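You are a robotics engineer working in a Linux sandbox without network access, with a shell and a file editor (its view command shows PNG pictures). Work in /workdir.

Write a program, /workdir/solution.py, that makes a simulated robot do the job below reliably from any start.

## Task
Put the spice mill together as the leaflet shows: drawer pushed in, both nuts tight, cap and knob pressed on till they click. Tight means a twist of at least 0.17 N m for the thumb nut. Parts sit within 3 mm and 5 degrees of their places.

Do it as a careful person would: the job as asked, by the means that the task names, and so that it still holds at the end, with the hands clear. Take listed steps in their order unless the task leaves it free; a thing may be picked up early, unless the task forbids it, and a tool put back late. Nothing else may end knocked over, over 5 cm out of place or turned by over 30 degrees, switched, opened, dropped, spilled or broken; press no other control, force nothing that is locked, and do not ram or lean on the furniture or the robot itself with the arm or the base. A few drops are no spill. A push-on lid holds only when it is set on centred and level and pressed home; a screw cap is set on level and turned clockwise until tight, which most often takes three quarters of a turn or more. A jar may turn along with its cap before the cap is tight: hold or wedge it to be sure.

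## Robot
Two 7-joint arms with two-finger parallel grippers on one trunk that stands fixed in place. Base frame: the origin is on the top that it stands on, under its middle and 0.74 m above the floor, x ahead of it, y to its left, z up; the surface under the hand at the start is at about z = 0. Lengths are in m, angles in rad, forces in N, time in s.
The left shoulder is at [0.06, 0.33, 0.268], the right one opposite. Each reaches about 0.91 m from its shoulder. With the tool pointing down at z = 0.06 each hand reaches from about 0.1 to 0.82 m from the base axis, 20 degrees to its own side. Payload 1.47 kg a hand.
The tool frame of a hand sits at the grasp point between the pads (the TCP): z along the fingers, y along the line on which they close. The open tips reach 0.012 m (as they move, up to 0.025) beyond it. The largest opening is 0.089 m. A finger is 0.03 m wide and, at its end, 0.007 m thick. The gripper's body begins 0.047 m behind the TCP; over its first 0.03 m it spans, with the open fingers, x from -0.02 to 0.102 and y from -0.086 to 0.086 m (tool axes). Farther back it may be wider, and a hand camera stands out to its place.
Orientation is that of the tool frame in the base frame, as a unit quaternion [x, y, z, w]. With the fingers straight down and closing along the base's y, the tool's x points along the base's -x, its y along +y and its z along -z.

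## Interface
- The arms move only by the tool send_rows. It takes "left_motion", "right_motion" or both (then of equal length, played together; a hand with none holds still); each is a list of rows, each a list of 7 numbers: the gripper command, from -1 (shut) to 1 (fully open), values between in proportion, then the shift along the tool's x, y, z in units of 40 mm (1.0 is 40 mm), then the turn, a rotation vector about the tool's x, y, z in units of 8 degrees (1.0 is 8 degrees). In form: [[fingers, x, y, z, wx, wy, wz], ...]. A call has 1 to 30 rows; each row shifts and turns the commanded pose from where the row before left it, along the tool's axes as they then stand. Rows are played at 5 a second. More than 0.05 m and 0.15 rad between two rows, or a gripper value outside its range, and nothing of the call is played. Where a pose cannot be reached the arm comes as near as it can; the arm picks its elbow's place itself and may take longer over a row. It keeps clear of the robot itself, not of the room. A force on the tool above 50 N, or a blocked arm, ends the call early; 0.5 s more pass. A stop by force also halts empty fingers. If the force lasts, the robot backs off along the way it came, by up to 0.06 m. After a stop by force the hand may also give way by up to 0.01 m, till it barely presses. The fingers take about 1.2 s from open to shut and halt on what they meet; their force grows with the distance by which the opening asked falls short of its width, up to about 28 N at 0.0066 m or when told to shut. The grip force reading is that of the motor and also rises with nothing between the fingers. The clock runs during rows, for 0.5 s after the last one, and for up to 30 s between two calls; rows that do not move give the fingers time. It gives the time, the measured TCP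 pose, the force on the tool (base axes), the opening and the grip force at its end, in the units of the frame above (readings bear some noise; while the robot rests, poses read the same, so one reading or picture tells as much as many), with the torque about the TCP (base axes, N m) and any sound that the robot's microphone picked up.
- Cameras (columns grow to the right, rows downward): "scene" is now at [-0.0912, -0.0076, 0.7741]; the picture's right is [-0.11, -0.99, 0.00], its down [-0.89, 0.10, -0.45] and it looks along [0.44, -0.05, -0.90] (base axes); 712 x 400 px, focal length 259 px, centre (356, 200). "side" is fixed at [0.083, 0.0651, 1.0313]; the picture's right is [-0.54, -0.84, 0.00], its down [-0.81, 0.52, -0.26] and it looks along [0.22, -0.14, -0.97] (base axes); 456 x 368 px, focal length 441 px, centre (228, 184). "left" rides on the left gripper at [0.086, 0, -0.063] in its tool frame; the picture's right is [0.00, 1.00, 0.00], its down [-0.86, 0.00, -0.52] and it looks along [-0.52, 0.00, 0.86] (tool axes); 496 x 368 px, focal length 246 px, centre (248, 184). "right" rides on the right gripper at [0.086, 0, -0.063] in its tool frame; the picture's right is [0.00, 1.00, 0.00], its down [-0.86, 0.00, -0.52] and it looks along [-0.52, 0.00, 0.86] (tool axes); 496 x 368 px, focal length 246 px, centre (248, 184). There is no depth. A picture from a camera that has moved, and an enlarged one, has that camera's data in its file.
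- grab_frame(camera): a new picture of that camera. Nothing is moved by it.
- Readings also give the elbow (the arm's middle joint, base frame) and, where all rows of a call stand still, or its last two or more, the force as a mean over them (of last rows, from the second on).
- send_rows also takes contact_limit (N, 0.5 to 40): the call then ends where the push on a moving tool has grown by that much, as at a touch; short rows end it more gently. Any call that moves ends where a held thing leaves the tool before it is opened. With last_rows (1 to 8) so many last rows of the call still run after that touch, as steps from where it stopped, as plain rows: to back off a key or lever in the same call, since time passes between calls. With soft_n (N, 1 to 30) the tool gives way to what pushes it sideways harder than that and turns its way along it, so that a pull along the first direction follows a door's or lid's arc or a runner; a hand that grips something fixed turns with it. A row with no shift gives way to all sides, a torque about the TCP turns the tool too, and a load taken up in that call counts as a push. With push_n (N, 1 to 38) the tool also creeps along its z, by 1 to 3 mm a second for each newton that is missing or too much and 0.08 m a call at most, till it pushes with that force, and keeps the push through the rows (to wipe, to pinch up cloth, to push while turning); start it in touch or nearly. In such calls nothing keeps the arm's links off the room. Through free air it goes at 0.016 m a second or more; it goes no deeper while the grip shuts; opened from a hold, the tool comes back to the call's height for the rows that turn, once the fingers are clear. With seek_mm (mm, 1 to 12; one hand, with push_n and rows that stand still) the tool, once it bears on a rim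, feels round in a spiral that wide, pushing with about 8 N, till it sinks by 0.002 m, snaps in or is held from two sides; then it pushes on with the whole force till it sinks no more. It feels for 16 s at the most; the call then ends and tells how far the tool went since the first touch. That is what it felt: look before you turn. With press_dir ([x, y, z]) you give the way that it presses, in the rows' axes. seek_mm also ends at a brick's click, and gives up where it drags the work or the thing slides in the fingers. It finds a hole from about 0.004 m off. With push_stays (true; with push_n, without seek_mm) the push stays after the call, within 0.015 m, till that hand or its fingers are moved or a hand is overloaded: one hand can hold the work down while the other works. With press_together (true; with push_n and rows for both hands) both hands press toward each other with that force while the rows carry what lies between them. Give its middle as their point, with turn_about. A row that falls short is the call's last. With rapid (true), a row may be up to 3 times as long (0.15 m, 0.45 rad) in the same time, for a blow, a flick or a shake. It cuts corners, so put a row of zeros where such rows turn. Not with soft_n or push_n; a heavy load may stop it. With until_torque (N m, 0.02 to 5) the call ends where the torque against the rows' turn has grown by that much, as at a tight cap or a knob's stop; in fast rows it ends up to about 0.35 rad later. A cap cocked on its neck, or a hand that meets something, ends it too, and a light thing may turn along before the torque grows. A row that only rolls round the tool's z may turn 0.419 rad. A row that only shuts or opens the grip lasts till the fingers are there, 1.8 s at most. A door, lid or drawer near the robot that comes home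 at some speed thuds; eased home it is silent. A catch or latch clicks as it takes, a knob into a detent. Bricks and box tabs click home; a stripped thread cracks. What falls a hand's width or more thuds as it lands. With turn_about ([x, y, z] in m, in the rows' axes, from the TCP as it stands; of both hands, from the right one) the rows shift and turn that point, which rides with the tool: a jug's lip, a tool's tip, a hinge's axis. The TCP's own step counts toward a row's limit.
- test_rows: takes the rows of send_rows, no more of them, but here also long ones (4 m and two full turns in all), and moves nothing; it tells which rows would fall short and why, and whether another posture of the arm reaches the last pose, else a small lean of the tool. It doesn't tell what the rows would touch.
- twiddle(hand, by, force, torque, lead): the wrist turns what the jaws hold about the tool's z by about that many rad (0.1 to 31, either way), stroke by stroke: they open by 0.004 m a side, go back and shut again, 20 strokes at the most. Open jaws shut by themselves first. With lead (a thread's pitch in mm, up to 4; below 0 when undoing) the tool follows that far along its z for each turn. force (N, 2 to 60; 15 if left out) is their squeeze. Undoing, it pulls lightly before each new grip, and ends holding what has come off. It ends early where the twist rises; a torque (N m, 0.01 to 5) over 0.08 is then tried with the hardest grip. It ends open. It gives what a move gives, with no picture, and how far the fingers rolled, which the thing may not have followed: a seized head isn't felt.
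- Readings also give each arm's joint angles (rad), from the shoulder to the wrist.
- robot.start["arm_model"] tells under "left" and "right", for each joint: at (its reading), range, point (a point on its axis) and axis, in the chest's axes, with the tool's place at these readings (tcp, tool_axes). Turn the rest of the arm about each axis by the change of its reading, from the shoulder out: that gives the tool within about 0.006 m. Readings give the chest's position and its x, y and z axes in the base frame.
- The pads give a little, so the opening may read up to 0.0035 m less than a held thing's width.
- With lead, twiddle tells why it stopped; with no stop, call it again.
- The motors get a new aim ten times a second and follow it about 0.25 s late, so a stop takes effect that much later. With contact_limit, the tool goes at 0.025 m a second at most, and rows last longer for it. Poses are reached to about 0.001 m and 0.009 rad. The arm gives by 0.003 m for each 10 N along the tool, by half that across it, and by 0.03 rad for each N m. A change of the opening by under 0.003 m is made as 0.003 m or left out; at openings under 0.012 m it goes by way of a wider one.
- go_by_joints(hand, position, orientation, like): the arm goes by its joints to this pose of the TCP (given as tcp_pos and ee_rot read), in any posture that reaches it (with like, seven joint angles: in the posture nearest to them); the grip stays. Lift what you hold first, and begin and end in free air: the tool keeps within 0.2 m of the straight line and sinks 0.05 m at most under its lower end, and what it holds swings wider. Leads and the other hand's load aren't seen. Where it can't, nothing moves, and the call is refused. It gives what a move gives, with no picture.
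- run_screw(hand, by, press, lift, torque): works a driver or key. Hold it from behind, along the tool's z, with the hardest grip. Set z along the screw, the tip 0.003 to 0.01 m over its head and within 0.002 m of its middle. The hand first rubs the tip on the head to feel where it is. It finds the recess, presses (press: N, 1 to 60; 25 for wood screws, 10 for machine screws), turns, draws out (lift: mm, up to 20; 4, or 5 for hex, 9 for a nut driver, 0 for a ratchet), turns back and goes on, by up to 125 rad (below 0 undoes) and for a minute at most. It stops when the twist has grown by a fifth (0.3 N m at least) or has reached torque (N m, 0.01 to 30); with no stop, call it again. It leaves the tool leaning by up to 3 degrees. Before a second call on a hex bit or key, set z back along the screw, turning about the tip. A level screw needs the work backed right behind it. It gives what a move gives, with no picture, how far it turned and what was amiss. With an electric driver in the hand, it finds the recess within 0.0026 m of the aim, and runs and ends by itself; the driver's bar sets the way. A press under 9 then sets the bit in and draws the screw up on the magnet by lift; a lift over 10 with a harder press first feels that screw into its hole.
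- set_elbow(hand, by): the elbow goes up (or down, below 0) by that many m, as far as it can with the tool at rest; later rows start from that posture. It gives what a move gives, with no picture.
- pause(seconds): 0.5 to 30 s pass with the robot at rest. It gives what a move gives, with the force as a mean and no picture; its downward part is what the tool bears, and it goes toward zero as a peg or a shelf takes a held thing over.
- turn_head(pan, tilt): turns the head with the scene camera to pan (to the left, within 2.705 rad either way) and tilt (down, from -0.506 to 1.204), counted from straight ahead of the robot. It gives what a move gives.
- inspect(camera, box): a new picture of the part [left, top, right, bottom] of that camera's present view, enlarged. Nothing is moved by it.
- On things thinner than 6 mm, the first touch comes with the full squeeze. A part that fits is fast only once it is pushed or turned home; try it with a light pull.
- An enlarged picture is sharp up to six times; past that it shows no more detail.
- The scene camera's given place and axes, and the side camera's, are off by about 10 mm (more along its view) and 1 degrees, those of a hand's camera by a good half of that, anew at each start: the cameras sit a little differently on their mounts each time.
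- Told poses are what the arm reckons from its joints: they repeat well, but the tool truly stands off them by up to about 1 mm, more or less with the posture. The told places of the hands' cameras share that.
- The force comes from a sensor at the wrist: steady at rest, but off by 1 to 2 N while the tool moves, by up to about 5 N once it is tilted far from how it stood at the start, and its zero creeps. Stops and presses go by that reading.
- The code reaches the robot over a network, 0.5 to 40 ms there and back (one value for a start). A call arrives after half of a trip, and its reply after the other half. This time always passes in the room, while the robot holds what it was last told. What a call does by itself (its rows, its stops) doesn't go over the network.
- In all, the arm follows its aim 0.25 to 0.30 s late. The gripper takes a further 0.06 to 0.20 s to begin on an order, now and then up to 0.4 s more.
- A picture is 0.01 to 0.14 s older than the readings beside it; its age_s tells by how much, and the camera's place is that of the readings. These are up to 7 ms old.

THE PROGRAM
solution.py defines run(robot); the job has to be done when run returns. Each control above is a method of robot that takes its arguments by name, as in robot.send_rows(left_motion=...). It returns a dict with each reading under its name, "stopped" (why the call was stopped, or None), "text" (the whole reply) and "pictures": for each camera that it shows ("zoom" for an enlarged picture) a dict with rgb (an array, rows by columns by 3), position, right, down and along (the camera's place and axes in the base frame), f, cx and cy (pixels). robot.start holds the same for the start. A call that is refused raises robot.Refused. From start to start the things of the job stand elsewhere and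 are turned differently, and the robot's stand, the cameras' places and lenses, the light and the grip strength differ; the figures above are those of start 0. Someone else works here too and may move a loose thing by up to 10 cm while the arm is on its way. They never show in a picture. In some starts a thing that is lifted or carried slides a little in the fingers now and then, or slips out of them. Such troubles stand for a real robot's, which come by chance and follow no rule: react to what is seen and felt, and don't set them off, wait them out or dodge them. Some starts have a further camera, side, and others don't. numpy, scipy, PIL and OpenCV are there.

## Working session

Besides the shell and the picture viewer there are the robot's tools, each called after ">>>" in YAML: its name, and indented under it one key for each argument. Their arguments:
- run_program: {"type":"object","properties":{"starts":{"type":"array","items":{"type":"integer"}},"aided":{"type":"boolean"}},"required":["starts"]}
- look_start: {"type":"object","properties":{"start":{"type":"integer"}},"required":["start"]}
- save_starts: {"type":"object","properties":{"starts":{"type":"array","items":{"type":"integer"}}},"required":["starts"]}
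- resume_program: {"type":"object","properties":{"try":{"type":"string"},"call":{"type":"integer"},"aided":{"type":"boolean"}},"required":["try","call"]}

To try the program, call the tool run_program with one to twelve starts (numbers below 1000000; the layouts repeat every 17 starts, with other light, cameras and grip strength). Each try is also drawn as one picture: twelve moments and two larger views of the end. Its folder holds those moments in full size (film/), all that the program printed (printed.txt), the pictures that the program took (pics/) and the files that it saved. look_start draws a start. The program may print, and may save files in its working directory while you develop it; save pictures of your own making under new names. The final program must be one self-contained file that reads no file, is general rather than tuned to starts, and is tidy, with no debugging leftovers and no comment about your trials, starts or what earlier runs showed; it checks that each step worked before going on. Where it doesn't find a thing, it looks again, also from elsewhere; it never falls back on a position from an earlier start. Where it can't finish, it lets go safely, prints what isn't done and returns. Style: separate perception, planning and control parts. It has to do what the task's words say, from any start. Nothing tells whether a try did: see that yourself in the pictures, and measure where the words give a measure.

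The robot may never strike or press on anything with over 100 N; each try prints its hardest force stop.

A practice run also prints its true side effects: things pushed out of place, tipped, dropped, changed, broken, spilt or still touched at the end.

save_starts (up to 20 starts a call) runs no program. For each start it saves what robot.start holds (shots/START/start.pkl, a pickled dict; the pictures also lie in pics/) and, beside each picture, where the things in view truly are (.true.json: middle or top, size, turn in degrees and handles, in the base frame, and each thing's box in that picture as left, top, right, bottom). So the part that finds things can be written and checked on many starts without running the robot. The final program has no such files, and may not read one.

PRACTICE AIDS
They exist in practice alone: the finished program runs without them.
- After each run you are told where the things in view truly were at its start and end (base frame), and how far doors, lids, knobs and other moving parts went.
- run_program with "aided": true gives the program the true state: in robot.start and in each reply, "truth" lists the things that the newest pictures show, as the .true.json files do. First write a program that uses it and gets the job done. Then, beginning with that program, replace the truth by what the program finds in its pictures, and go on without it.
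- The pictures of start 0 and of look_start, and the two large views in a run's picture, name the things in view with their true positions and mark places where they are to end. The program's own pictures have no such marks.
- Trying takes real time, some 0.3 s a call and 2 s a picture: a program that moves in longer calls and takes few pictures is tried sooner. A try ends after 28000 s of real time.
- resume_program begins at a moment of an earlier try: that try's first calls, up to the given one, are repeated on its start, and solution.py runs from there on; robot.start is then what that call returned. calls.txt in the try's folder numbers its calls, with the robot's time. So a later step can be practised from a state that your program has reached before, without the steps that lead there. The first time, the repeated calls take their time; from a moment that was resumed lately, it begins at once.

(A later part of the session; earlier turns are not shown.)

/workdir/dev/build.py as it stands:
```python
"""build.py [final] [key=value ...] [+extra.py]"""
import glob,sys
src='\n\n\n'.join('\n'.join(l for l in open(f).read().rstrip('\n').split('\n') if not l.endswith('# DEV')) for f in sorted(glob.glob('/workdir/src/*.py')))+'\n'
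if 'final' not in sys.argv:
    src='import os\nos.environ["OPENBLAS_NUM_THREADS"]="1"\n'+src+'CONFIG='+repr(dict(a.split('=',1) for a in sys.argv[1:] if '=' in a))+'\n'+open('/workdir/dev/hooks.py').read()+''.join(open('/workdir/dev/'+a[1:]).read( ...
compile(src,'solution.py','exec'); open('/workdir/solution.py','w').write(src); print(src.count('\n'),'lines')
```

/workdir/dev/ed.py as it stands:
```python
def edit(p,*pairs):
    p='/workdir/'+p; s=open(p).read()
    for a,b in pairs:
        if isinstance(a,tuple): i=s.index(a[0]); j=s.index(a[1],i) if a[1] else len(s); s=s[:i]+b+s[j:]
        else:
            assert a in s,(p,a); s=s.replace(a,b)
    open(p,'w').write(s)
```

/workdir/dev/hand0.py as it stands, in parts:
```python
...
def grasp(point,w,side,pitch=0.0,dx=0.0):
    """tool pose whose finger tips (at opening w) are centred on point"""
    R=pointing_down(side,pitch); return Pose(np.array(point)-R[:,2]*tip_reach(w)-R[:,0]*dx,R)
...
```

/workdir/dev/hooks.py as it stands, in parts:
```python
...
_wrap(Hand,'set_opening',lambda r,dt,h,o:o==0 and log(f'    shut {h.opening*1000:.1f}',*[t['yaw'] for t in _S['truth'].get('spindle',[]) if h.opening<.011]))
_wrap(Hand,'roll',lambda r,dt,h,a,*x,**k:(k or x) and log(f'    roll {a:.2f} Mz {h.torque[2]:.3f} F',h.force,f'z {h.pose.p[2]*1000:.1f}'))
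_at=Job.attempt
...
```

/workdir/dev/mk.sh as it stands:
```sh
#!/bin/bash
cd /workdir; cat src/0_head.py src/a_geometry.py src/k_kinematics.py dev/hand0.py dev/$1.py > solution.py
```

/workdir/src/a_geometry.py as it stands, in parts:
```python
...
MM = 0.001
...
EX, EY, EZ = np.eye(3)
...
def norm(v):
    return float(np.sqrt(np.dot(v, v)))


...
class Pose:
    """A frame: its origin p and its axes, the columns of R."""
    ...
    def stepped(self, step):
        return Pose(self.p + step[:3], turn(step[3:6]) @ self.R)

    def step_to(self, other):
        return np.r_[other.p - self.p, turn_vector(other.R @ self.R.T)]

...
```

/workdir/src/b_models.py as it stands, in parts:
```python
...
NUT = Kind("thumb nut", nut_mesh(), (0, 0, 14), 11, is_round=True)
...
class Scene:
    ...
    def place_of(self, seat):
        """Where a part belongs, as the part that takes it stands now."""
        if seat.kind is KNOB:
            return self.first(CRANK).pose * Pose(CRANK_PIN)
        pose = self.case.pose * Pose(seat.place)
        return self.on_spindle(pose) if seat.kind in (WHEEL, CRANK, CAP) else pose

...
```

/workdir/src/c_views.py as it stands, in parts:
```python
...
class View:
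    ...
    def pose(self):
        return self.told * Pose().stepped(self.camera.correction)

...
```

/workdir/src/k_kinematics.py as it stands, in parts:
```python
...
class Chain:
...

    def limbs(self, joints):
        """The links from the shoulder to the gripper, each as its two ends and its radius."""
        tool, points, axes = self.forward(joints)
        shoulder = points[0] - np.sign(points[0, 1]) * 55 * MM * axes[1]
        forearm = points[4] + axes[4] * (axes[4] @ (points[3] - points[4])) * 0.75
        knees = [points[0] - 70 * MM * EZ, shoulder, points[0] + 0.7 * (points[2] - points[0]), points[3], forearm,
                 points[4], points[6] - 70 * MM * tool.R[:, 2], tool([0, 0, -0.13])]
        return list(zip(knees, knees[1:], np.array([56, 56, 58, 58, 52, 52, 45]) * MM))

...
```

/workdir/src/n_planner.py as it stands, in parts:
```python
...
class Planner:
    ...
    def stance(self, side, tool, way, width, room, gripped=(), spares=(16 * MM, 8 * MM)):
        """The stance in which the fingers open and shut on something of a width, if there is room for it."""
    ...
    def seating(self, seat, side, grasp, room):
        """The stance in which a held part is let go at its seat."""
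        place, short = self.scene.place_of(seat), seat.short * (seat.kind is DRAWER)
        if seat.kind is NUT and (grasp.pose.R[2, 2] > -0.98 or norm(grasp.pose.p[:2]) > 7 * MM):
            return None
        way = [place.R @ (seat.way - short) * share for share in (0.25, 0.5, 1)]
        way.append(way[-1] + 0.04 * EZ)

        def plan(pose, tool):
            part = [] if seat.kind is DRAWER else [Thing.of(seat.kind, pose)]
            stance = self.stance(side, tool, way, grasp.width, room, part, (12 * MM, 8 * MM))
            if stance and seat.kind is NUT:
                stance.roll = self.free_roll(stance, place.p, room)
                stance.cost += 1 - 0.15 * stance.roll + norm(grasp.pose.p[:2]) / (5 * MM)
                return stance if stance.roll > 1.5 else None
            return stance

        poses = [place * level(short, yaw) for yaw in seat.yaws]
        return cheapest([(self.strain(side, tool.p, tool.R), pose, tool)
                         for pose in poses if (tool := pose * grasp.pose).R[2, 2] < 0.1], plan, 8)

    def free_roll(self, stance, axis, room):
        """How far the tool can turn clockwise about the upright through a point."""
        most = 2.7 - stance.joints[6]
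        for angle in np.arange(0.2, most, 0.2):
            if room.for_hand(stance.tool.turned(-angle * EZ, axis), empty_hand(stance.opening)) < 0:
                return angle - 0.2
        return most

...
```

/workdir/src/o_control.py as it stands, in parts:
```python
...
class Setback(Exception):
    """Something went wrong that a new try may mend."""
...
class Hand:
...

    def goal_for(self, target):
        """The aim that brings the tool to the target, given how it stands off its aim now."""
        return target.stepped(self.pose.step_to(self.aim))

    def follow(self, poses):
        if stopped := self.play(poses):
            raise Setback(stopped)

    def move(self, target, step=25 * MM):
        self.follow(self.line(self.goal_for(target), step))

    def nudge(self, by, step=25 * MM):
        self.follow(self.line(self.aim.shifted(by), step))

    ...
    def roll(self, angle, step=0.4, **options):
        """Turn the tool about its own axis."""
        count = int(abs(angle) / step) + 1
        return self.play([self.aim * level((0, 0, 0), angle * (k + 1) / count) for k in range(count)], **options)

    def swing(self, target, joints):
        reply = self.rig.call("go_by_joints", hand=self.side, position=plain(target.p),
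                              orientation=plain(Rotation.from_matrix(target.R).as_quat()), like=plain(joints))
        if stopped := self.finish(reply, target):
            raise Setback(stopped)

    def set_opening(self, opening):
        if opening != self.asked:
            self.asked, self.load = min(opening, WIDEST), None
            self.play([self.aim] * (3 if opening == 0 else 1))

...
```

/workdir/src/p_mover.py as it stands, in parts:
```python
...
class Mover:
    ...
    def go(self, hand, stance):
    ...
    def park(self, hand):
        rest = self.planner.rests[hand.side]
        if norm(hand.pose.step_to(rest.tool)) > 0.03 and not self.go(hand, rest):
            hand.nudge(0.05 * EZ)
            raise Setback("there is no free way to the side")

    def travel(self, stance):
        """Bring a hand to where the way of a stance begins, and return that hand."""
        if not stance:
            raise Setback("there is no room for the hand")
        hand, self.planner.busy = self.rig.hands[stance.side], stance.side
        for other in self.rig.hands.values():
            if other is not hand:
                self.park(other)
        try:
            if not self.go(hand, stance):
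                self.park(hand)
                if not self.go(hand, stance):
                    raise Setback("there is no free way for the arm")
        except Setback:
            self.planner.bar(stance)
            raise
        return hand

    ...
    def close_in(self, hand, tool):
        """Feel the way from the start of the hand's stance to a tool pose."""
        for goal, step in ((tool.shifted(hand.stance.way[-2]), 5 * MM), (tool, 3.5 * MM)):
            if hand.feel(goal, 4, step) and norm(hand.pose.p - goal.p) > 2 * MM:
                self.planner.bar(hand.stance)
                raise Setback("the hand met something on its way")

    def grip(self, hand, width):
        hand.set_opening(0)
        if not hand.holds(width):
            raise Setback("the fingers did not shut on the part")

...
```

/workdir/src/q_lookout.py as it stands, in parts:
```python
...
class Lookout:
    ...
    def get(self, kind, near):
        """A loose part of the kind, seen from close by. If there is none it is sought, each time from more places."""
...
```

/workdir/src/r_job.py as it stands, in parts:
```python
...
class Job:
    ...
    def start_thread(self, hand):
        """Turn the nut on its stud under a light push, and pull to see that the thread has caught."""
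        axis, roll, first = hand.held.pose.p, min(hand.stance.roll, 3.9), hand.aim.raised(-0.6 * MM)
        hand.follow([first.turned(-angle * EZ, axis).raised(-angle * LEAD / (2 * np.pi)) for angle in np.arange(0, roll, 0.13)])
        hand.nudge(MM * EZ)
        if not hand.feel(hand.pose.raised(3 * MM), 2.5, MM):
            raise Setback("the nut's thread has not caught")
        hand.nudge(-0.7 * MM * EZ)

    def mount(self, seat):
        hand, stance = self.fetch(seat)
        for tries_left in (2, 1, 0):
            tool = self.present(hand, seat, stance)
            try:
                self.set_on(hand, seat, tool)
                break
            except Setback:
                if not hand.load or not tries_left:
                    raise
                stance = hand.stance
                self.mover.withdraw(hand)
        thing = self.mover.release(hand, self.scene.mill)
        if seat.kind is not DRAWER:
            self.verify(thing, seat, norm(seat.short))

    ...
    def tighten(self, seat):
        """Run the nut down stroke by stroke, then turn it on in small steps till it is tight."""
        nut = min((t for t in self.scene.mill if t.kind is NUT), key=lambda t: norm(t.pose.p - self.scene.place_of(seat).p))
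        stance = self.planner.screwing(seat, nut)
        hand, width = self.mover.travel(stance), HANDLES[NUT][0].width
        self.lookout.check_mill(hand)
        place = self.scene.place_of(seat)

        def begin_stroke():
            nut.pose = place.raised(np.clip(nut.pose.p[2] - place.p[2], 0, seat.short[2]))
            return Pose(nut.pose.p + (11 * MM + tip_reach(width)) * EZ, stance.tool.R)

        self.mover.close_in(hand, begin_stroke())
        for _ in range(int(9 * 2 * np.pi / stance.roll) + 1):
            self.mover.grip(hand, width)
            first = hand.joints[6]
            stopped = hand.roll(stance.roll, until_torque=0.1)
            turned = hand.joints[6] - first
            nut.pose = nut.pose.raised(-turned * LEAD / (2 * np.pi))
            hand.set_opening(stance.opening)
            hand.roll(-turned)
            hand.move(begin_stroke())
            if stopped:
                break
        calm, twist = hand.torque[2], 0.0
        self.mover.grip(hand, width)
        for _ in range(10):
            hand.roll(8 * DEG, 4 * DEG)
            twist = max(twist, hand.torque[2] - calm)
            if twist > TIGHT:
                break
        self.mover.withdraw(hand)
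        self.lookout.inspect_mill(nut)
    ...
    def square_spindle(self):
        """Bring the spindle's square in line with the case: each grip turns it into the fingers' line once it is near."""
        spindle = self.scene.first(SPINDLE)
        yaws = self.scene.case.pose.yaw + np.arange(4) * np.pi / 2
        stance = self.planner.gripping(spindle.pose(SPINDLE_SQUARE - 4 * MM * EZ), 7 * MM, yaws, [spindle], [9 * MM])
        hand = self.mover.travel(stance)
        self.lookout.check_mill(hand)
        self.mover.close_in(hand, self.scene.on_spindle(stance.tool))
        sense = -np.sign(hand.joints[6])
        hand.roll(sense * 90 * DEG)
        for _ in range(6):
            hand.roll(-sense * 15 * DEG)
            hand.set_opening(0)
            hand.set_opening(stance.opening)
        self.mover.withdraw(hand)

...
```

```bash
cd /workdir; cat > /tmp/e.py <<'EOF'
import sys; sys.path.insert(0,'/workdir/dev')
from ed import edit
edit('src/n_planner.py',("most = 2.7 - stance.joints[6]","most = 2.7 + stance.joints[6]"))
edit('src/r_job.py',("turned = hand.joints[6] - first","turned = first - hand.joints[6]"),("sense = -np.sign(hand.joints[6])","sense = np.sign(hand.joints[6])"))
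edit('src/p_mover.py',
 (("        if norm(hand.pose.step_to(rest.tool))","    def travel("),
'''        if norm(hand.pose.step_to(rest.tool)) > 0.03 and not self.go(hand, rest):
            hand.nudge(max(rest.tool.p[2] + 0.03 - hand.pose.p[2], 0) * EZ)
            hand.swing(rest.tool, rest.joints)
            hand.stance = rest

'''))
EOF
python3 /tmp/e.py; python3 dev/build.py resume=/workdir/runs/027_start0/state0234.pkl verbose=first
```

```text
2636 lines
```

>>> resume_program:
  try: "027_start0"
  call: 234
  aided: true

```text
start 0: the program ran to its end; ended at 1839 s after 1170 calls; force stops 0; side effects: none; picture: runs/029_start0/film.png
truly, at the start (base frame, m): spice mill case middle [0.38, -0.03, 0.058], turned -90.0 degrees; mill drawer middle [0.207, -0.291, 0.033], turned 63.0 degrees; cone spindle middle [0.426, 0.122, 0.067], turned 7.0 degrees; burr ring middle [0.381, 0.277, 0.025], turned 158.0 degrees; mill hopper middle [0.225, 0.194, 0.038], turned -156.0 degrees; setting wheel middle [0.468, -0.154, 0.016], turned 110.0 degrees; mill crank middle [0.411, -0.314, 0.025], turned 159.0 degrees; thumb nut middle [0.287, -0.059, 0.023], turned -139.0 degrees; thumb nut middle [0.256, -0.156, 0.023], turned -143.0 degrees; spindle cap middle [0.165, 0.042, 0.01], turned 95.0 degrees; crank knob middle [0.204, -0.101, 0.032], turned -69.0 degrees; spice mill leaflet middle [0.609, -0.01, 0.133], turned -88.0 degrees; spice mill board middle [0.33, -0.03, 0.011], turned -90.0 degrees
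truly, at the end (base frame, m): spice mill case middle [0.379, -0.032, 0.058], turned -90.0 degrees; mill drawer middle [0.357, -0.033, 0.043], turned -90.0 degrees; cone spindle middle [0.38, -0.032, 0.118], turned -32.0 degrees; burr ring middle [0.38, -0.033, 0.087], turned 52.0 degrees; mill hopper middle [0.38, -0.032, 0.116], turned 90.0 degrees; setting wheel middle [0.468, -0.155, 0.016], turned 110.0 degrees; mill crank middle [0.41, -0.315, 0.025], turned 159.0 degrees; thumb nut middle [0.38, -0.106, 0.11], turned -161.0 degrees; thumb nut middle [0.379, 0.042, 0.107], turned -116.0 degrees; spindle cap middle [0.165, 0.042, 0.01], turned 95.0 degrees; crank knob middle [0.204, -0.102, 0.032], turned -69.0 degrees
Trying to tighten the second nut: the nut is not tight.
Trying to tighten the second nut: the nut is not tight.
Trying to tighten the second nut: the nut is not tight.
Trying to tighten the second nut: the nut is not tight.
Trying to tighten the second nut: the nut is not tight.
Trying to tighten the second nut: the nut is not tight.
Trying to tighten the second nut: the nut is not tight.
Not done: tighten the second nut; put the setting wheel on; put the crank on; put the cap on; press the cap till it clicks; put the knob on; press the knob till it clicks
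```

```bash
cd /workdir; dev/L 029 mounting | head -170
```

```text
[242 429] mounting thumb nut w23 take(l t0 az-89 o39 [256.2 -156.4 46.2]) leave(l t0 az-45 o35 [379.5 44. 129.5] roll2.6) c1.1 1.1s
[243 432] rows 1 [247.6 -176.6 127.3] F [0.2 0. 0.] M [-0.02, 0.05, 0.01] q7 -0.63
[246 434] confirm thumb nut 0.79 at [256.4 -156. 23.5] E[0.4 -0. 0.5] len 136 moved [0.2 0.4 0.]
[247 437] rows 8 [257.1 -155.7 85.9] F [0.1 -0.3 0.3] M [0.05, 0.03, 0.0] q7 -0.37
[248 440] rows 12 [256.1 -155.6 46.4] F [0.1 0.1 0.2] M [-0.02, 0.03, 0.01] q7 -0.37
[249 442] rows 3 [256.1 -155.6 46.3] F [0.1 0.1 0.2] M [0.0, 0.02, 0.01] q7 -0.37
[249 442] shut 24.0
[250 443] rows 4 [255.8 -155.3 85.9] F [0. -0.3 -0.6] M [0.04, 0.01, 0.01] q7 -0.37
[251 444] rows 3 [256. -155.3 121.7] F [0.1 -0.1 -0.4] M [0.02, 0.02, 0.0] q7 -0.36
[252 445] rows 2 [256. -155.5 162.] F [-0.1 -0.1 -0.5] M [0.0, 0.0, 0.0] q7 -0.36
[254 448] rows 6 [379.5 43.9 185.5] F [-0.2 -0.3 -0.5] M [0.03, -0.02, 0.01] q7 -0.05
[256 449] load thumb nut 0.69 at [379.8 44. 162.5] E[-0.2 -0. 0.5] tilt 0.7/1 moved [0.2 -0.2 0.3] [0.4 0. 0.]
[258 451] mill 0.60 moved [0.4 0.5 0.3] E[-0. 0.5 -0.4] dyaw 0.3
[259 453] rows 8 [379.7 45.6 145.2] F [0.1 -0.3 -0.2] M [0.04, 0.03, 0.0] q7 -0.07
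[259 453] feel (4, 0.005) free off [0.3 0.9 -0.9] dF [-0.4 0.1 0.3]
[260 455] rows 6 [379.4 44.3 136.4] F [0. 0.1 0.3] M [0.05, 0.01, 0.01] q7 -0.06
[260 455] feel (3.0,) touch off [0. -0.4 1.2] dF [-0.1 0.4 0.5]
[261 460] rows 21 [379. 44.2 136.] F [0.4 -0.2 0.1] M [0.24, 0.02, -0.02] q7 -2.64
[262 461] rows 1 [379. 44.2 136.] F [0.9 -0.9 -2.3] M [0.19, 0.0, -0.02] q7 -2.64
[263 462] rows 4 [378.9 44.2 136.] F [0. -0.2 -0.3] M [0.18, 0.04, 0.0] q7 -2.64
[263 462] feel (2.5, 0.001) touch off [-0.1 0. -3.] dF [-0.9 0.7 2.]
[264 462] rows 1 [379. 44.2 136.] F [-0.5 -0.7 0.1] M [0.26, -0.05, -0.01] q7 -2.64
[265 464] rows 1 [379.1 44.2 135.2] F [0. -0.3 0.2] M [0.04, 0.01, 0.0] q7 -2.64
[266 464] rows 1 [379.3 44.2 146.] F [0.3 -0.2 0.1] M [0.02, 0.04, -0.01] q7 -2.64
[267 466] rows 4 [379.6 44.5 185.7] F [0.2 -0.1 0.] M [0.01, 0.04, -0.01] q7 -2.65
[273 475] mill 0.79 moved [0. -0.1 0.2] E[-0. 0.5 -0.4] dyaw 0.6
[273 475] mill 0.76 moved [-0.2 -0.6 -0.2] E[-0.2 -0.1 -0.4] dyaw 0.3
[273 475] inspect thumb nut 0.80 case-frame [-73.9 0.3 89.5] E[0.5 0.4 -0.4] tilt 0.3/0
[273 475] STEP tighten the first nut cpu 4
[273 475] screwing l t0 az-59 o35 [379.2 44.5 131.7] roll2.4
[276 481] mill 0.67 moved [-0.1 0.1 -0.] E[-0.2 0.6 -0.4] dyaw 0.5
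[277 483] rows 7 [379.5 44.6 153.3] F [0.6 0.1 0.] M [0.02, 0.09, 0.01] q7 -0.31
[278 485] rows 5 [379.1 44.6 137.1] F [0. -0.2 0.3] M [0.02, 0.02, -0.01] q7 -0.31
[279 486] rows 3 [379.1 44.6 137.2] F [0. 0.3 0.3] M [-0.02, -0.04, 0.0] q7 -0.31
[279 486] shut 23.5
[280 489] rows 6 [379.4 44.3 136.8] F [3.5 -0.8 0.1] M [0.01, -0.05, 0.02] q7 -2.70
[280 489] roll 2.39 Mz 0.020 F [3.5 -0.8 0.1] z 136.8
[281 490] rows 1 [378.3 44.3 137.8] F [0.2 0.1 0.] M [-0.03, 0.04, -0.01] q7 -2.70
[282 492] rows 6 [378.1 43.7 137.6] F [0. -0.1 0.1] M [0.01, 0.01, 0.0] q7 -0.30
[283 492] rows 1 [379.5 44.9 137.5] F [0. 0. 0.] M [0.0, 0.01, 0.0] q7 -0.31
[284 494] rows 3 [379.4 44.5 137.5] F [-2.4 -1.1 0.8] M [-0.01, 0.08, -0.01] q7 -0.32
[284 494] shut 23.5
[285 496] rows 6 [379.1 44.6 137.2] F [-2.8 -3.3 0.7] M [-0.01, 0.16, 0.02] q7 -2.71
[285 496] roll 2.39 Mz 0.020 F [-2.8 -3.3 0.7] z 137.2
[286 498] rows 1 [379.1 44.6 137.1] F [0.3 -0.2 0.4] M [0.02, 0.05, 0.0] q7 -2.72
[287 499] rows 6 [379.8 45.3 137.] F [0.3 -0.1 0.2] M [0.02, 0.04, -0.01] q7 -0.31
[288 500] rows 1 [379. 44.3 137.] F [0. 0.2 0.] M [-0.03, 0.01, -0.01] q7 -0.31
[289 502] rows 3 [379.1 44.4 137.] F [0.7 0.5 0.2] M [0.02, -0.01, 0.01] q7 -0.31
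[289 502] shut 23.5
[290 504] rows 6 [379.3 44.3 136.7] F [0.1 -0.5 0.2] M [0.02, 0.04, 0.01] q7 -2.71
[290 504] roll 2.39 Mz 0.010 F [0.1 -0.5 0.2] z 136.7
[291 505] rows 1 [379.3 44.3 136.6] F [0.1 0.2 0.1] M [-0.04, 0.03, 0.0] q7 -2.71
[292 507] rows 6 [379.4 44.1 136.5] F [0. -0.3 -0.1] M [0.04, 0.0, -0.01] q7 -0.31
[293 508] rows 1 [379.4 44.2 136.6] F [0.3 -0.3 0.2] M [0.04, 0.05, 0.0] q7 -0.31
[294 510] rows 3 [379. 44.6 136.6] F [0. 0. 0.3] M [0.01, -0.01, 0.0] q7 -0.31
[294 510] shut 23.5
[295 511] rows 6 [379.5 44.4 136.2] F [3.7 -0.8 0.] M [0.0, 0.01, 0.02] q7 -2.71
[295 511] roll 2.39 Mz 0.020 F [3.7 -0.8 0.] z 136.2
[296 512] rows 1 [378.5 44.4 137.] F [0.2 -0.2 0.] M [0.02, 0.03, -0.01] q7 -2.70
[297 514] rows 7 [378.8 44.9 137.1] F [0.3 -0.2 0.] M [0.03, 0.04, -0.01] q7 -0.30
[298 515] rows 1 [379.8 43.8 135.8] F [0.1 -0.3 0.5] M [0.03, 0.03, 0.0] q7 -0.31
[299 517] rows 3 [379.6 43.7 135.8] F [-0.9 -0.6 0.2] M [0.01, 0.0, 0.01] q7 -0.31
[299 517] shut 23.5
[300 519] rows 6 [378.8 44.5 135.5] F [-3.2 -0.9 1.3] M [0.07, 0.08, 0.02] q7 -2.71
[300 519] roll 2.39 Mz 0.020 F [-3.2 -0.9 1.3] z 135.5
[301 520] rows 1 [379.2 44.1 135.6] F [0.1 0. 0.3] M [-0.01, 0.01, -0.01] q7 -2.71
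[302 522] rows 7 [379.1 44.1 135.4] F [0.1 -0.1 0.3] M [0.0, 0.02, 0.0] q7 -0.30
[303 523] rows 1 [379.1 45.1 136.5] F [-0.1 0. 0.] M [-0.01, -0.01, -0.01] q7 -0.31
[304 525] rows 3 [378.9 45. 136.4] F [-0.6 -0.5 0.] M [0.02, 0.05, 0.02] q7 -0.31
[304 525] shut 23.5
[305 526] rows 6 [379.8 44.3 136.] F [2.9 -2.8 0.2] M [-0.01, -0.01, 0.02] q7 -2.72
[305 526] roll 2.39 Mz 0.020 F [2.9 -2.8 0.2] z 136.0
[306 528] rows 1 [379.8 44.2 135.9] F [0.2 0.1 0.1] M [-0.02, 0.04, -0.01] q7 -2.72
[307 530] rows 7 [378.7 45.5 135.4] F [0.2 0.2 0.2] M [-0.01, 0.04, -0.01] q7 -0.31
[308 531] rows 1 [380.1 44.3 135.8] F [-0.1 -0.3 0.2] M [0.03, 0.0, 0.0] q7 -0.31
[309 533] rows 3 [379.5 43.9 135.9] F [-1. -0.6 0.4] M [-0.02, 0.06, -0.01] q7 -0.31
[309 533] shut 23.5
[310 535] rows 6 [378.8 44.5 135.5] F [-2.8 0.3 0.9] M [-0.02, 0.05, 0.01] q7 -2.71
[310 535] roll 2.39 Mz 0.010 F [-2.8 0.3 0.9] z 135.5
[311 536] rows 1 [380. 44.1 136.1] F [0.3 0.1 0.1] M [-0.01, 0.06, -0.01] q7 -2.70
[312 538] rows 6 [380.2 43.5 135.6] F [0.3 -0.1 -0.1] M [0.01, 0.06, -0.01] q7 -0.30
[313 539] rows 1 [378.4 44.9 135.5] F [-0.1 -0.1 0.] M [0.01, -0.01, 0.01] q7 -0.32
[314 541] rows 3 [378.9 45.2 135.5] F [2.2 1.3 0.] M [-0.01, 0.01, 0.0] q7 -0.32
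[314 541] shut 23.5
[315 543] rows 6 [379.5 44.3 135.2] F [3.6 -2.1 -0.1] M [-0.06, -0.03, 0.03] q7 -2.71
[315 543] roll 2.39 Mz 0.030 F [3.6 -2.1 -0.1] z 135.2
[316 544] rows 1 [379.5 44.3 135.1] F [0. 0. 0.] M [-0.02, 0.01, 0.0] q7 -2.71
[317 546] rows 6 [379. 45.1 135.2] F [0.3 -0.2 0.2] M [0.02, 0.05, 0.0] q7 -0.32
[318 547] rows 1 [378.9 45.1 134.] F [0.1 0. 0.] M [0.0, 0.02, 0.01] q7 -0.32
[319 548] rows 3 [379. 44.8 134.1] F [0.2 1.5 0.3] M [0.08, 0.02, 0.0] q7 -0.31
[319 548] shut 23.5
[320 550] rows 6 [379.7 44.2 133.7] F [4. -1.1 -0.2] M [0.02, -0.02, 0.0] q7 -2.71
[320 550] roll 2.39 Mz 0.000 F [4. -1.1 -0.2] z 133.7
[321 552] rows 1 [379.7 44.2 133.6] F [0. 0. 0.1] M [0.0, 0.0, -0.02] q7 -2.72
[322 554] rows 7 [378.8 44.7 133.8] F [0. 0.1 0.1] M [-0.02, 0.01, -0.01] q7 -0.30
[323 554] rows 1 [378.7 44.8 133.8] F [0. -0.1 -0.1] M [0.01, 0.01, 0.0] q7 -0.31
[324 556] rows 3 [379. 44.9 135.1] F [0.7 -0.1 0.6] M [0.01, 0.04, -0.02] q7 -0.32
[324 556] shut 23.5
[325 558] rows 6 [379.5 44.1 134.7] F [2.7 -0.7 0.1] M [-0.03, -0.01, 0.01] q7 -2.71
[325 558] roll 2.39 Mz 0.010 F [2.7 -0.7 0.1] z 134.7
[326 560] rows 1 [379.4 44.1 134.6] F [0.1 -0.2 -0.2] M [0.02, 0.02, -0.01] q7 -2.70
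[327 562] rows 6 [379.3 43.7 134.6] F [0. -0.1 0.1] M [0.01, 0.02, -0.02] q7 -0.31
[328 562] rows 1 [379.1 45.3 133.2] F [0.3 -0.1 0.1] M [0.01, 0.04, 0.0] q7 -0.30
[329 564] rows 3 [378.7 45.3 133.1] F [-1.6 -0.4 -0.2] M [-0.01, 0.05, -0.03] q7 -0.32
[329 564] shut 23.5
[330 566] rows 6 [379.8 44.4 132.7] F [3. -3.5 -0.1] M [0.01, -0.05, 0.0] q7 -2.71
[330 566] roll 2.39 Mz 0.000 F [3. -3.5 -0.1] z 132.7
[331 568] rows 1 [379.8 44.3 132.7] F [-0.1 0.1 0.1] M [-0.01, -0.01, -0.01] q7 -2.71
[332 570] rows 6 [378.7 45.8 133.8] F [0.1 0. -0.3] M [0.02, 0.04, 0.0] q7 -0.32
[333 571] rows 1 [379.4 44.4 132.6] F [0.1 0. 0.2] M [-0.01, 0.02, 0.0] q7 -0.32
[334 573] rows 3 [379.3 44.3 132.7] F [-0.3 -0.6 0.1] M [0.02, 0.05, 0.0] q7 -0.32
[334 573] shut 23.5
[335 575] rows 6 [379. 44.5 132.4] F [-2.7 -0.2 0.1] M [0.0, -0.01, 0.01] q7 -2.71
[335 575] roll 2.39 Mz 0.010 F [-2.7 -0.2 0.1] z 132.4
[336 576] rows 1 [380. 44.3 133.2] F [0.4 -0.3 0.] M [0.05, 0.06, 0.0] q7 -2.71
[337 578] rows 6 [379.8 44. 132.9] F [-0.2 -0.1 0.1] M [0.01, -0.02, 0.0] q7 -0.30
[338 578] rows 1 [378.7 44. 132.9] F [0.2 -0.2 -0.1] M [0.02, 0.05, 0.0] q7 -0.30
[339 580] rows 3 [378.7 45.6 132.8] F [0.5 0.7 0.1] M [0.05, 0.0, -0.01] q7 -0.32
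[339 580] shut 23.5
[340 582] rows 6 [379.9 44.4 132.4] F [3.4 -0.8 -0.1] M [0.08, -0.01, 0.02] q7 -2.71
[340 582] roll 2.39 Mz 0.020 F [3.4 -0.8 -0.1] z 132.4
[341 583] rows 1 [379.1 44.2 133.5] F [0. -0.2 -0.1] M [0.04, 0.0, 0.0] q7 -2.71
[342 585] rows 6 [378.9 44.5 133.2] F [0. -0.3 -0.2] M [0.04, 0.01, -0.01] q7 -0.32
[343 586] rows 1 [379.2 44.6 133.2] F [0.3 -0.1 -0.1] M [0.01, 0.05, -0.01] q7 -0.31
[344 588] rows 3 [379.2 44.6 133.1] F [-0.2 -0.2 -0.1] M [0.01, -0.02, 0.0] q7 -0.31
[344 588] shut 23.5
[345 590] rows 6 [379.4 44.3 132.6] F [-0.2 -0.4 0.1] M [0.04, -0.01, -0.04] q7 -2.71
[345 590] roll 2.39 Mz -0.040 F [-0.2 -0.4 0.1] z 132.6
[346 591] rows 1 [379.4 44.3 132.6] F [0. 0. -0.1] M [-0.01, 0.01, -0.02] q7 -2.71
[347 593] rows 6 [379.2 44.2 132.4] F [0. -0.2 -0.1] M [0.01, 0.01, 0.0] q7 -0.30
[348 593] rows 1 [378.9 45.2 132.2] F [0.4 -0.1 -0.1] M [0.01, 0.07, -0.01] q7 -0.32
[349 595] rows 3 [378.7 45. 132.2] F [-0.3 -0.7 -0.1] M [0.03, 0.04, -0.03] q7 -0.32
[349 595] shut 23.5
[350 597] rows 6 [379.2 44.7 132.2] F [-0.8 0. 1.] M [-0.01, 0.0, -0.14] q7 -1.97
[350 597] STOP stopped in row 6 (left hand): the torque grew by the amount asked; the commanded pose is now the measured one
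[350 597] roll 2.39 Mz -0.140 F [-0.8 0. 1.] z 132.2
[351 598] rows 1 [379.2 44.9 132.1] F [0.3 -0.2 0.2] M [0.02, 0.06, -0.01] q7 -1.96
[352 600] rows 5 [379.2 44.8 131.7] F [-0.1 0.5 0.] M [-0.06, -0.01, -0.01] q7 -0.32
[353 600] rows 1 [380. 44.7 131.9] F [0.1 0.1 -0.2] M [-0.01, 0.02, -0.01] q7 -0.32
[354 602] rows 3 [379.5 44.2 131.9] F [-2.2 -1.5 0.3] M [-0.01, 0.03, -0.02] q7 -0.30
[354 602] shut 23.5
[355 603] rows 3 [379.4 44.1 132.1] F [-1. -0.1 0.5] M [-0.05, -0.02, 0.15] q7 -0.44
[355 603] roll 0.14 Mz 0.150 F [-1. -0.1 0.5] z 132.1
[356 605] rows 3 [379.4 44. 132.2] F [-0.3 -0.4 0.1] M [0.02, -0.04, 0.18] q7 -0.58
[356 605] roll 0.14 Mz 0.180 F [-0.3 -0.4 0.1] z 132.2
[357 606] rows 3 [379.2 44.6 132.2] F [-0.4 0. 0.3] M [0.03, 0.03, 0.18] q7 -0.72
[357 606] roll 0.14 Mz 0.180 F [-0.4 0. 0.3] z 132.2
[358 607] rows 3 [379.2 44.6 132.3] F [-0.3 -0.3 0.1] M [0.02, 0.01, 0.22] q7 -0.87
[358 607] roll 0.14 Mz 0.220 F [-0.3 -0.3 0.1] z 132.3
[359 608] rows 3 [379.3 44.6 132.5] F [-0.2 0.3 0.6] M [-0.01, 0.0, 0.15] q7 -1.00
[359 608] roll 0.14 Mz 0.150 F [-0.2 0.3 0.6] z 132.5
[360 609] rows 3 [379.3 44.6 132.6] F [0. -0.1 0.6] M [0.0, 0.01, 0.14] q7 -1.14
[360 609] roll 0.14 Mz 0.140 F [0. -0.1 0.6] z 132.6
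[361 610] rows 3 [379.5 44.9 133.] F [-0.1 0.1 0.2] M [-0.02, -0.03, 0.25] q7 -1.28
[361 610] roll 0.14 Mz 0.250 F [-0.1 0.1 0.2] z 133.0
[362 612] rows 1 [379.5 44.9 133.] F [0.1 0.3 0.1] M [-0.06, 0.02, 0.0] q7 -1.29
[363 613] rows 2 [379.3 44.7 146.9] F [0. -0.1 0.2] M [0.02, 0.01, -0.01] q7 -1.30
[364 614] rows 4 [379.6 44.4 188.4] F [0.1 0. 0.1] M [-0.01, 0.03, -0.01] q7 -1.32
[370 622] mill 0.77 moved [-0.1 -0. -0.2] E[-0.3 0.6 -0.4] dyaw 0.3
[370 622] mill 0.71 moved [-0.1 -0.5 -0.] E[-0.4 0.1 -0.4] dyaw 0.3
[370 622] inspect thumb nut 0.82 case-frame [-73.9 0.1 83.6] E[0.5 0.5 -0.3] tilt 0.4/0
[370 622] STEP start the second nut cpu 6
[377 634] examine thumb nut 0.83 at [160.4 -31.1 11.9] E[0.4 -0.1 0.9] tilt 0.3/0 merit 23
[377 634] mounting thumb nut w23 take(r t0 az83 o39 [160.3 -31. 34.6]) leave(r t0 az45 o35 [380.1 -103.4 129.5] roll2.5) c1.2
[381 639] confirm thumb nut 0.79 at [160.3 -31.1 11.9] E[0.3 -0.1 0.9] tilt 0.3/0 len 138 moved [-0.1 0. -0.]
[383 644] feel (4, 0.0035) free off [0.9 0.3 0.7] dF [-0.2 -0.1 0.1]
[384 646] shut 23.5
[390 652] load thumb nut 0.72 at [380.1 -103.9 162.3] E[0.1 0.1 0.3] tilt 0.3/1 moved [0. 0.2 0.] [-0.2 0.1 -0.]
[392 654] mill 0.73 moved [-0. -1.1 -0.1] E[-0.3 -0.5 -0.4] dyaw 0.3
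[394 658] feel (3.0,) touch off [0.3 0.9 2.] dF [0. 0.1 1.]
```

```bash
cd /workdir; dev/L 029 "STEP start the second" | grep -v 'shut 23\|shut 24' | head -90 | cut -c1-130
```

```text
[370 622] STEP start the second nut cpu 6
[377 634] examine thumb nut 0.83 at [160.4 -31.1 11.9] E[0.4 -0.1 0.9] tilt 0.3/0 merit 23
[377 634] mounting thumb nut w23 take(r t0 az83 o39 [160.3 -31. 34.6]) leave(r t0 az45 o35 [380.1 -103.4 129.5] roll2.5) c1.2
[381 639] confirm thumb nut 0.79 at [160.3 -31.1 11.9] E[0.3 -0.1 0.9] tilt 0.3/0 len 138 moved [-0.1 0. -0.]
[383 644] feel (4, 0.0035) free off [0.9 0.3 0.7] dF [-0.2 -0.1 0.1]
[390 652] load thumb nut 0.72 at [380.1 -103.9 162.3] E[0.1 0.1 0.3] tilt 0.3/1 moved [0. 0.2 0.] [-0.2 0.1 -0.]
[392 654] mill 0.73 moved [-0. -1.1 -0.1] E[-0.3 -0.5 -0.4] dyaw 0.3
[394 658] feel (3.0,) touch off [0.3 0.9 2.] dF [0. 0.1 1.]
[397 664] feel (2.5, 0.001) touch off [-0.1 0. -3.] dF [0.8 0.6 0.3]
[407 678] mill 0.79 moved [-0.3 -0.1 -0.] E[-0.6 -0.6 -0.4] dyaw 0.3
[407 678] mill 0.70 moved [-0. 1.4 0.1] E[-0.6 0.8 -0.4] dyaw 0.4
[407 678] inspect thumb nut 0.82 case-frame [73.7 -0. 90.] E[-0.2 -0.4 0.1] tilt 0.7/0
[407 678] STEP tighten the second nut cpu 8
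[407 678] screwing r t0 az45 o35 [379.8 -104.6 131.7] roll2.5
[410 682] mill 0.76 moved [0.1 0.1 0.2] E[-0.5 -0.5 -0.4] dyaw 0.5
[414 691] roll 2.52 Mz -0.020 F [0.4 0.3 -0.1] z 137.8
[419 699] roll 2.52 Mz 0.030 F [0. 0.6 0.1] z 138.5
[424 704] roll 2.52 Mz 0.030 F [-0.1 -0.2 0.1] z 138.5
[429 709] roll 2.52 Mz 0.030 F [-0.1 -0.3 -0.1] z 138.4
[434 715] roll 2.52 Mz 0.040 F [0.1 -0.3 -0.1] z 138.4
[439 720] roll 2.52 Mz 0.040 F [-0.3 -0.2 -0.1] z 138.3
[444 726] roll 2.52 Mz 0.040 F [-0.1 -0.3 0.] z 138.2
[449 731] roll 2.52 Mz 0.040 F [-0.2 -0.3 -0.1] z 138.2
[454 736] roll 2.52 Mz 0.040 F [-0.4 -0.3 -0.1] z 138.1
[459 742] roll 2.52 Mz 0.040 F [-0.4 -0.3 -0.1] z 138.0
[464 747] roll 2.52 Mz 0.020 F [-0.1 0.3 0.1] z 138.7
[469 753] roll 2.52 Mz 0.030 F [-0.1 -0.4 0.] z 138.6
[474 758] roll 2.52 Mz 0.030 F [-0.2 -0.3 -0.1] z 138.5
[479 763] roll 2.52 Mz 0.030 F [0. -0.5 0.] z 138.5
[484 768] roll 2.52 Mz 0.030 F [0.1 -0.4 0.] z 138.4
[489 774] roll 2.52 Mz 0.030 F [0. -0.5 0.] z 138.4
[494 779] roll 2.52 Mz 0.030 F [0. -0.3 0.1] z 138.3
[499 784] roll 2.52 Mz 0.030 F [0.1 -0.4 0.2] z 138.3
[504 790] roll 2.52 Mz 0.040 F [-0.1 -0.3 0.1] z 138.2
[509 795] roll 2.52 Mz 0.040 F [-0.1 -0.1 0.1] z 138.2
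[514 800] roll 2.52 Mz 0.030 F [0. -0.3 0.1] z 138.1
[519 806] roll 2.52 Mz 0.030 F [0. -0.2 -0.1] z 138.1
[524 811] roll 2.52 Mz 0.030 F [0.2 -0.1 -0.1] z 138.0
[529 817] roll 0.14 Mz 0.030 F [0.1 -0.3 -0.2] z 138.0
[530 818] roll 0.14 Mz 0.030 F [0.1 -0.2 0.] z 138.0
[531 820] roll 0.14 Mz 0.030 F [-0.1 -0.3 0.] z 138.0
[532 821] roll 0.14 Mz 0.030 F [-0.1 -0.2 -0.1] z 138.0
[533 822] roll 0.14 Mz 0.040 F [0.1 -0.3 0.] z 138.1
[534 823] roll 0.14 Mz 0.030 F [0. -0.2 0.2] z 138.1
[535 824] roll 0.14 Mz 0.030 F [0. -0.2 0.3] z 138.1
[536 826] roll 0.14 Mz 0.030 F [-0.1 -0.2 0.3] z 138.1
[537 827] roll 0.14 Mz 0.030 F [-0.1 -0.2 0.3] z 138.1
[538 828] roll 0.14 Mz 0.040 F [-0.1 -0.2 0.2] z 138.1
[541 831] NOROUTE right [-0.96, -1.12, 1.3, 2.34, 1.06, 1.44, 3.06] -> [0.64, -0.01, 0.0, 2.05, -0.03, 1.3, -0.14] r t12 az45 o0 [
[541 831] NOROUTE right [-0.96, -1.12, 1.3, 2.34, 1.06, 1.44, 3.06] -> [-0.68, -0.68, 0.0, 2.19, 0.0, 1.63, -0.68] r t0 az0 o0 [27
[549 844] mill 0.74 moved [-0.3 -0.2 -0.2] E[-0.8 -0.7 -0.4] dyaw 0.3
[549 844] mill 0.76 moved [0. 1.5 0.1] E[-0.7 0.7 -0.4] dyaw 0.4
[549 844] inspect thumb nut 0.84 case-frame [73.5 0.2 89.4] E[-0.2 -0.3 0.5] tilt 0.7/0
[549 844] PRINT Trying to tighten the second nut: the nut is not tight.
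[549 844] screwing r t0 az45 o35 [379.6 -104.7 131.7] roll2.5
[552 849] mill 0.79 moved [0.3 0.1 -0.] E[-0.5 -0.6 -0.4] dyaw 0.3
[556 856] roll 2.52 Mz 0.040 F [0.4 6.2 -0.4] z 136.8
[561 864] roll 2.52 Mz 0.020 F [0.2 2.2 -0.3] z 137.4
[566 869] roll 2.52 Mz 0.010 F [0.4 2.4 -0.3] z 137.4
[571 874] roll 2.52 Mz 0.020 F [0.3 2.3 -0.2] z 137.4
[576 880] roll 2.52 Mz 0.030 F [0.4 2.3 -0.4] z 137.5
[581 885] roll 2.52 Mz 0.030 F [0.4 2.6 -0.2] z 137.4
[586 890] roll 2.52 Mz 0.020 F [0.3 2.4 -0.3] z 137.7
[591 896] roll 2.52 Mz 0.030 F [0.4 2.3 -0.3] z 137.7
[596 901] roll 2.52 Mz 0.020 F [0.4 2.5 -0.2] z 137.5
[601 906] roll 2.52 Mz 0.010 F [0.2 2.3 -0.2] z 137.5
[606 911] roll 2.52 Mz 0.020 F [0.2 2.3 -0.3] z 137.6
[611 917] roll 2.52 Mz 0.020 F [0.3 2.7 0.1] z 137.6
[616 922] roll 2.52 Mz 0.020 F [0.2 2.2 -0.2] z 137.7
[621 927] roll 2.52 Mz 0.020 F [-0.1 2.4 -0.2] z 137.6
[626 933] roll 2.52 Mz 0.010 F [0.2 2.4 0.] z 137.5
[631 938] roll 2.52 Mz 0.020 F [0.2 2.4 -0.1] z 137.5
[636 943] roll 2.52 Mz 0.020 F [0. 3. -0.2] z 137.6
[641 948] roll 2.52 Mz 0.030 F [0.3 2.5 -0.1] z 137.5
[646 954] roll 2.52 Mz 0.030 F [0.2 2.3 -0.3] z 137.4
[651 959] roll 2.52 Mz 0.020 F [0. 0.2 -0.1] z 137.6
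[656 964] roll 2.52 Mz 0.030 F [0.3 2.3 -0.3] z 137.5
[661 970] roll 2.52 Mz 0.030 F [-0.2 1.4 0.1] z 137.3
[666 975] roll 2.52 Mz 0.030 F [0.1 2.5 -0.1] z 137.2
[671 980] roll 0.14 Mz 0.020 F [-0.2 0.4 0.] z 137.2
[672 982] roll 0.14 Mz 0.020 F [-0.2 0.4 -0.1] z 137.2
[673 983] roll 0.14 Mz 0.020 F [-0.3 0.4 -0.1] z 137.2
[674 984] roll 0.14 Mz 0.020 F [-0.2 0.4 -0.1] z 137.2
[675 985] roll 0.14 Mz 0.020 F [-0.2 0.4 -0.1] z 137.2
[676 986] roll 0.14 Mz 0.010 F [-0.1 0.3 0.] z 137.2
[677 988] roll 0.14 Mz 0.010 F [-0.2 0.4 -0.2] z 137.2
[678 989] roll 0.14 Mz 0.020 F [-0.2 0.3 -0.1] z 137.2
[679 990] roll 0.14 Mz 0.020 F [-0.2 0.3 -0.2] z 137.2
[680 991] roll 0.14 Mz 0.020 F [-0.1 0.3 -0.2] z 137.2
[683 994] NOROUTE right [-0.96, -1.12, 1.32, 2.36, 1.08, 1.42, 3.06] -> [0.64, -0.01, 0.0, 2.06, -0.03, 1.3, -0.13] r t12 az45 o0 
```

```bash
cd /workdir; cat > /tmp/e.py <<'EOF'
import sys; sys.path.insert(0,'/workdir/dev')
from ed import edit
edit('src/k_kinematics.py',
 ("    def limbs(self, joints):",'''    def twist(self, joints):
        """How far the wrist is turned about the tool's z from the middle of its range."""
        return joints[6] * np.sign(self.axes[6] @ self.tool.R[:, 2])

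    def limbs(self, joints):'''))
edit('src/n_planner.py',("most = 2.7 + stance.joints[6]","most = 2.7 - self.chains[stance.side].twist(stance.joints)"),
 ("if (tool := pose * grasp.pose).R[2, 2] < 0.1], plan, 8)","if (tool := pose * grasp.pose).R[2, 2] < 0.1], plan, 24 if seat.kind is NUT else 8)"))
edit('src/o_control.py',
 (("    def goal_for(self","    def follow("),'''    def goal_for(self, target):
        """The aim that brings the tool to the target, should it stand clearly off its aim now."""
        off = self.pose.step_to(self.aim)
        return target.stepped(off * np.repeat([norm(off[:3]) > 2 * MM, norm(off[3:]) > 0.02], 3))

'''))
edit('src/r_job.py',("sense = np.sign(hand.joints[6])","sense = -np.sign(hand.chain.twist(hand.joints))"),
 (("        hand.nudge(MM * EZ)\n        if not hand.feel","    def mount(self"),
'''        calm = hand.force[2]
        hand.nudge(2.5 * MM * EZ)
        if hand.force[2] > calm - 2.5:
            raise Setback("the nut's thread has not caught")
        hand.nudge(-2 * MM * EZ)

'''),
 (("        place = self.scene.place_of(seat)\n\n        def begin_stroke","        calm, twist ="),
'''        place = self.scene.place_of(seat)
        first = Pose(np.r_[place.p[:2], stance.tool.p[2]], stance.tool.R)
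        self.mover.close_in(hand, first)
        for _ in range(int(8 * 2 * np.pi / stance.roll) + 1):
            self.mover.grip(hand, width)
            stopped = hand.roll(stance.roll, until_torque=0.1)
            hand.set_opening(stance.opening)
            hand.roll(hand.chain.twist(stance.joints) - hand.chain.twist(hand.joints))
            if stopped:
                break
        hand.move(first)
        nut.pose = place
'''))
edit('dev/hooks.py',
 ("""f'z {h.pose.p[2]*1000:.1f}'))""","""f'z {h.pose.p[2]*1000:.1f} q7 {h.joints[6]:.2f}',*[t['yaw'] for t in _S['truth'].get('thumb nut',[]) if norm((t['centre']-h.pose.p)[:2])<.01]))"""))
EOF
python3 /tmp/e.py; python3 dev/build.py resume=/workdir/runs/029_start0/state0370.pkl
```

```text
2636 lines
```

>>> resume_program:
  try: "029_start0"
  call: 370
  aided: true

```text
start 0: the program ran to its end; ended at 854 s after 137 calls; force stops 0; side effects: none; picture: runs/030_start0/film.png
truly, at the start (base frame, m): spice mill case middle [0.38, -0.03, 0.058], turned -90.0 degrees; mill drawer middle [0.207, -0.291, 0.033], turned 63.0 degrees; cone spindle middle [0.426, 0.122, 0.067], turned 7.0 degrees; burr ring middle [0.381, 0.277, 0.025], turned 158.0 degrees; mill hopper middle [0.225, 0.194, 0.038], turned -156.0 degrees; setting wheel middle [0.468, -0.154, 0.016], turned 110.0 degrees; mill crank middle [0.411, -0.314, 0.025], turned 159.0 degrees; thumb nut middle [0.287, -0.059, 0.023], turned -139.0 degrees; thumb nut middle [0.256, -0.156, 0.023], turned -143.0 degrees; spindle cap middle [0.165, 0.042, 0.01], turned 95.0 degrees; crank knob middle [0.204, -0.101, 0.032], turned -69.0 degrees; spice mill leaflet middle [0.609, -0.01, 0.133], turned -88.0 degrees; spice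 mill board middle [0.33, -0.03, 0.011], turned -90.0 degrees
truly, at the end (base frame, m): spice mill case middle [0.38, -0.03, 0.058], turned -90.0 degrees; mill drawer middle [0.358, -0.031, 0.043], turned -90.0 degrees; cone spindle middle [0.38, -0.03, 0.118], turned -32.0 degrees; burr ring middle [0.381, -0.03, 0.087], turned 52.0 degrees; mill hopper middle [0.381, -0.03, 0.116], turned 90.0 degrees; setting wheel middle [0.381, -0.03, 0.146], turned -170.0 degrees; mill crank middle [0.411, -0.314, 0.025], turned 159.0 degrees; thumb nut middle [0.38, -0.104, 0.107], turned -19.0 degrees; thumb nut middle [0.38, 0.044, 0.107], turned -116.0 degrees; spindle cap middle [0.165, 0.042, 0.01], turned 95.0 degrees; crank knob middle [0.204, -0.101, 0.032], turned -68.0 degrees
Trying to put the crank on: there is no room for the hand.
Trying to put the crank on: there is no room for the hand.
Trying to put the crank on: there is no room for the hand.
Trying to put the crank on: there is no room for the hand.
Trying to put the crank on: there is no room for the hand.
Trying to put the crank on: there is no room for the hand.
Trying to put the crank on: there is no room for the hand.
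Not done: put the crank on; put the cap on; press the cap till it clicks; put the knob on; press the knob till it clicks
```

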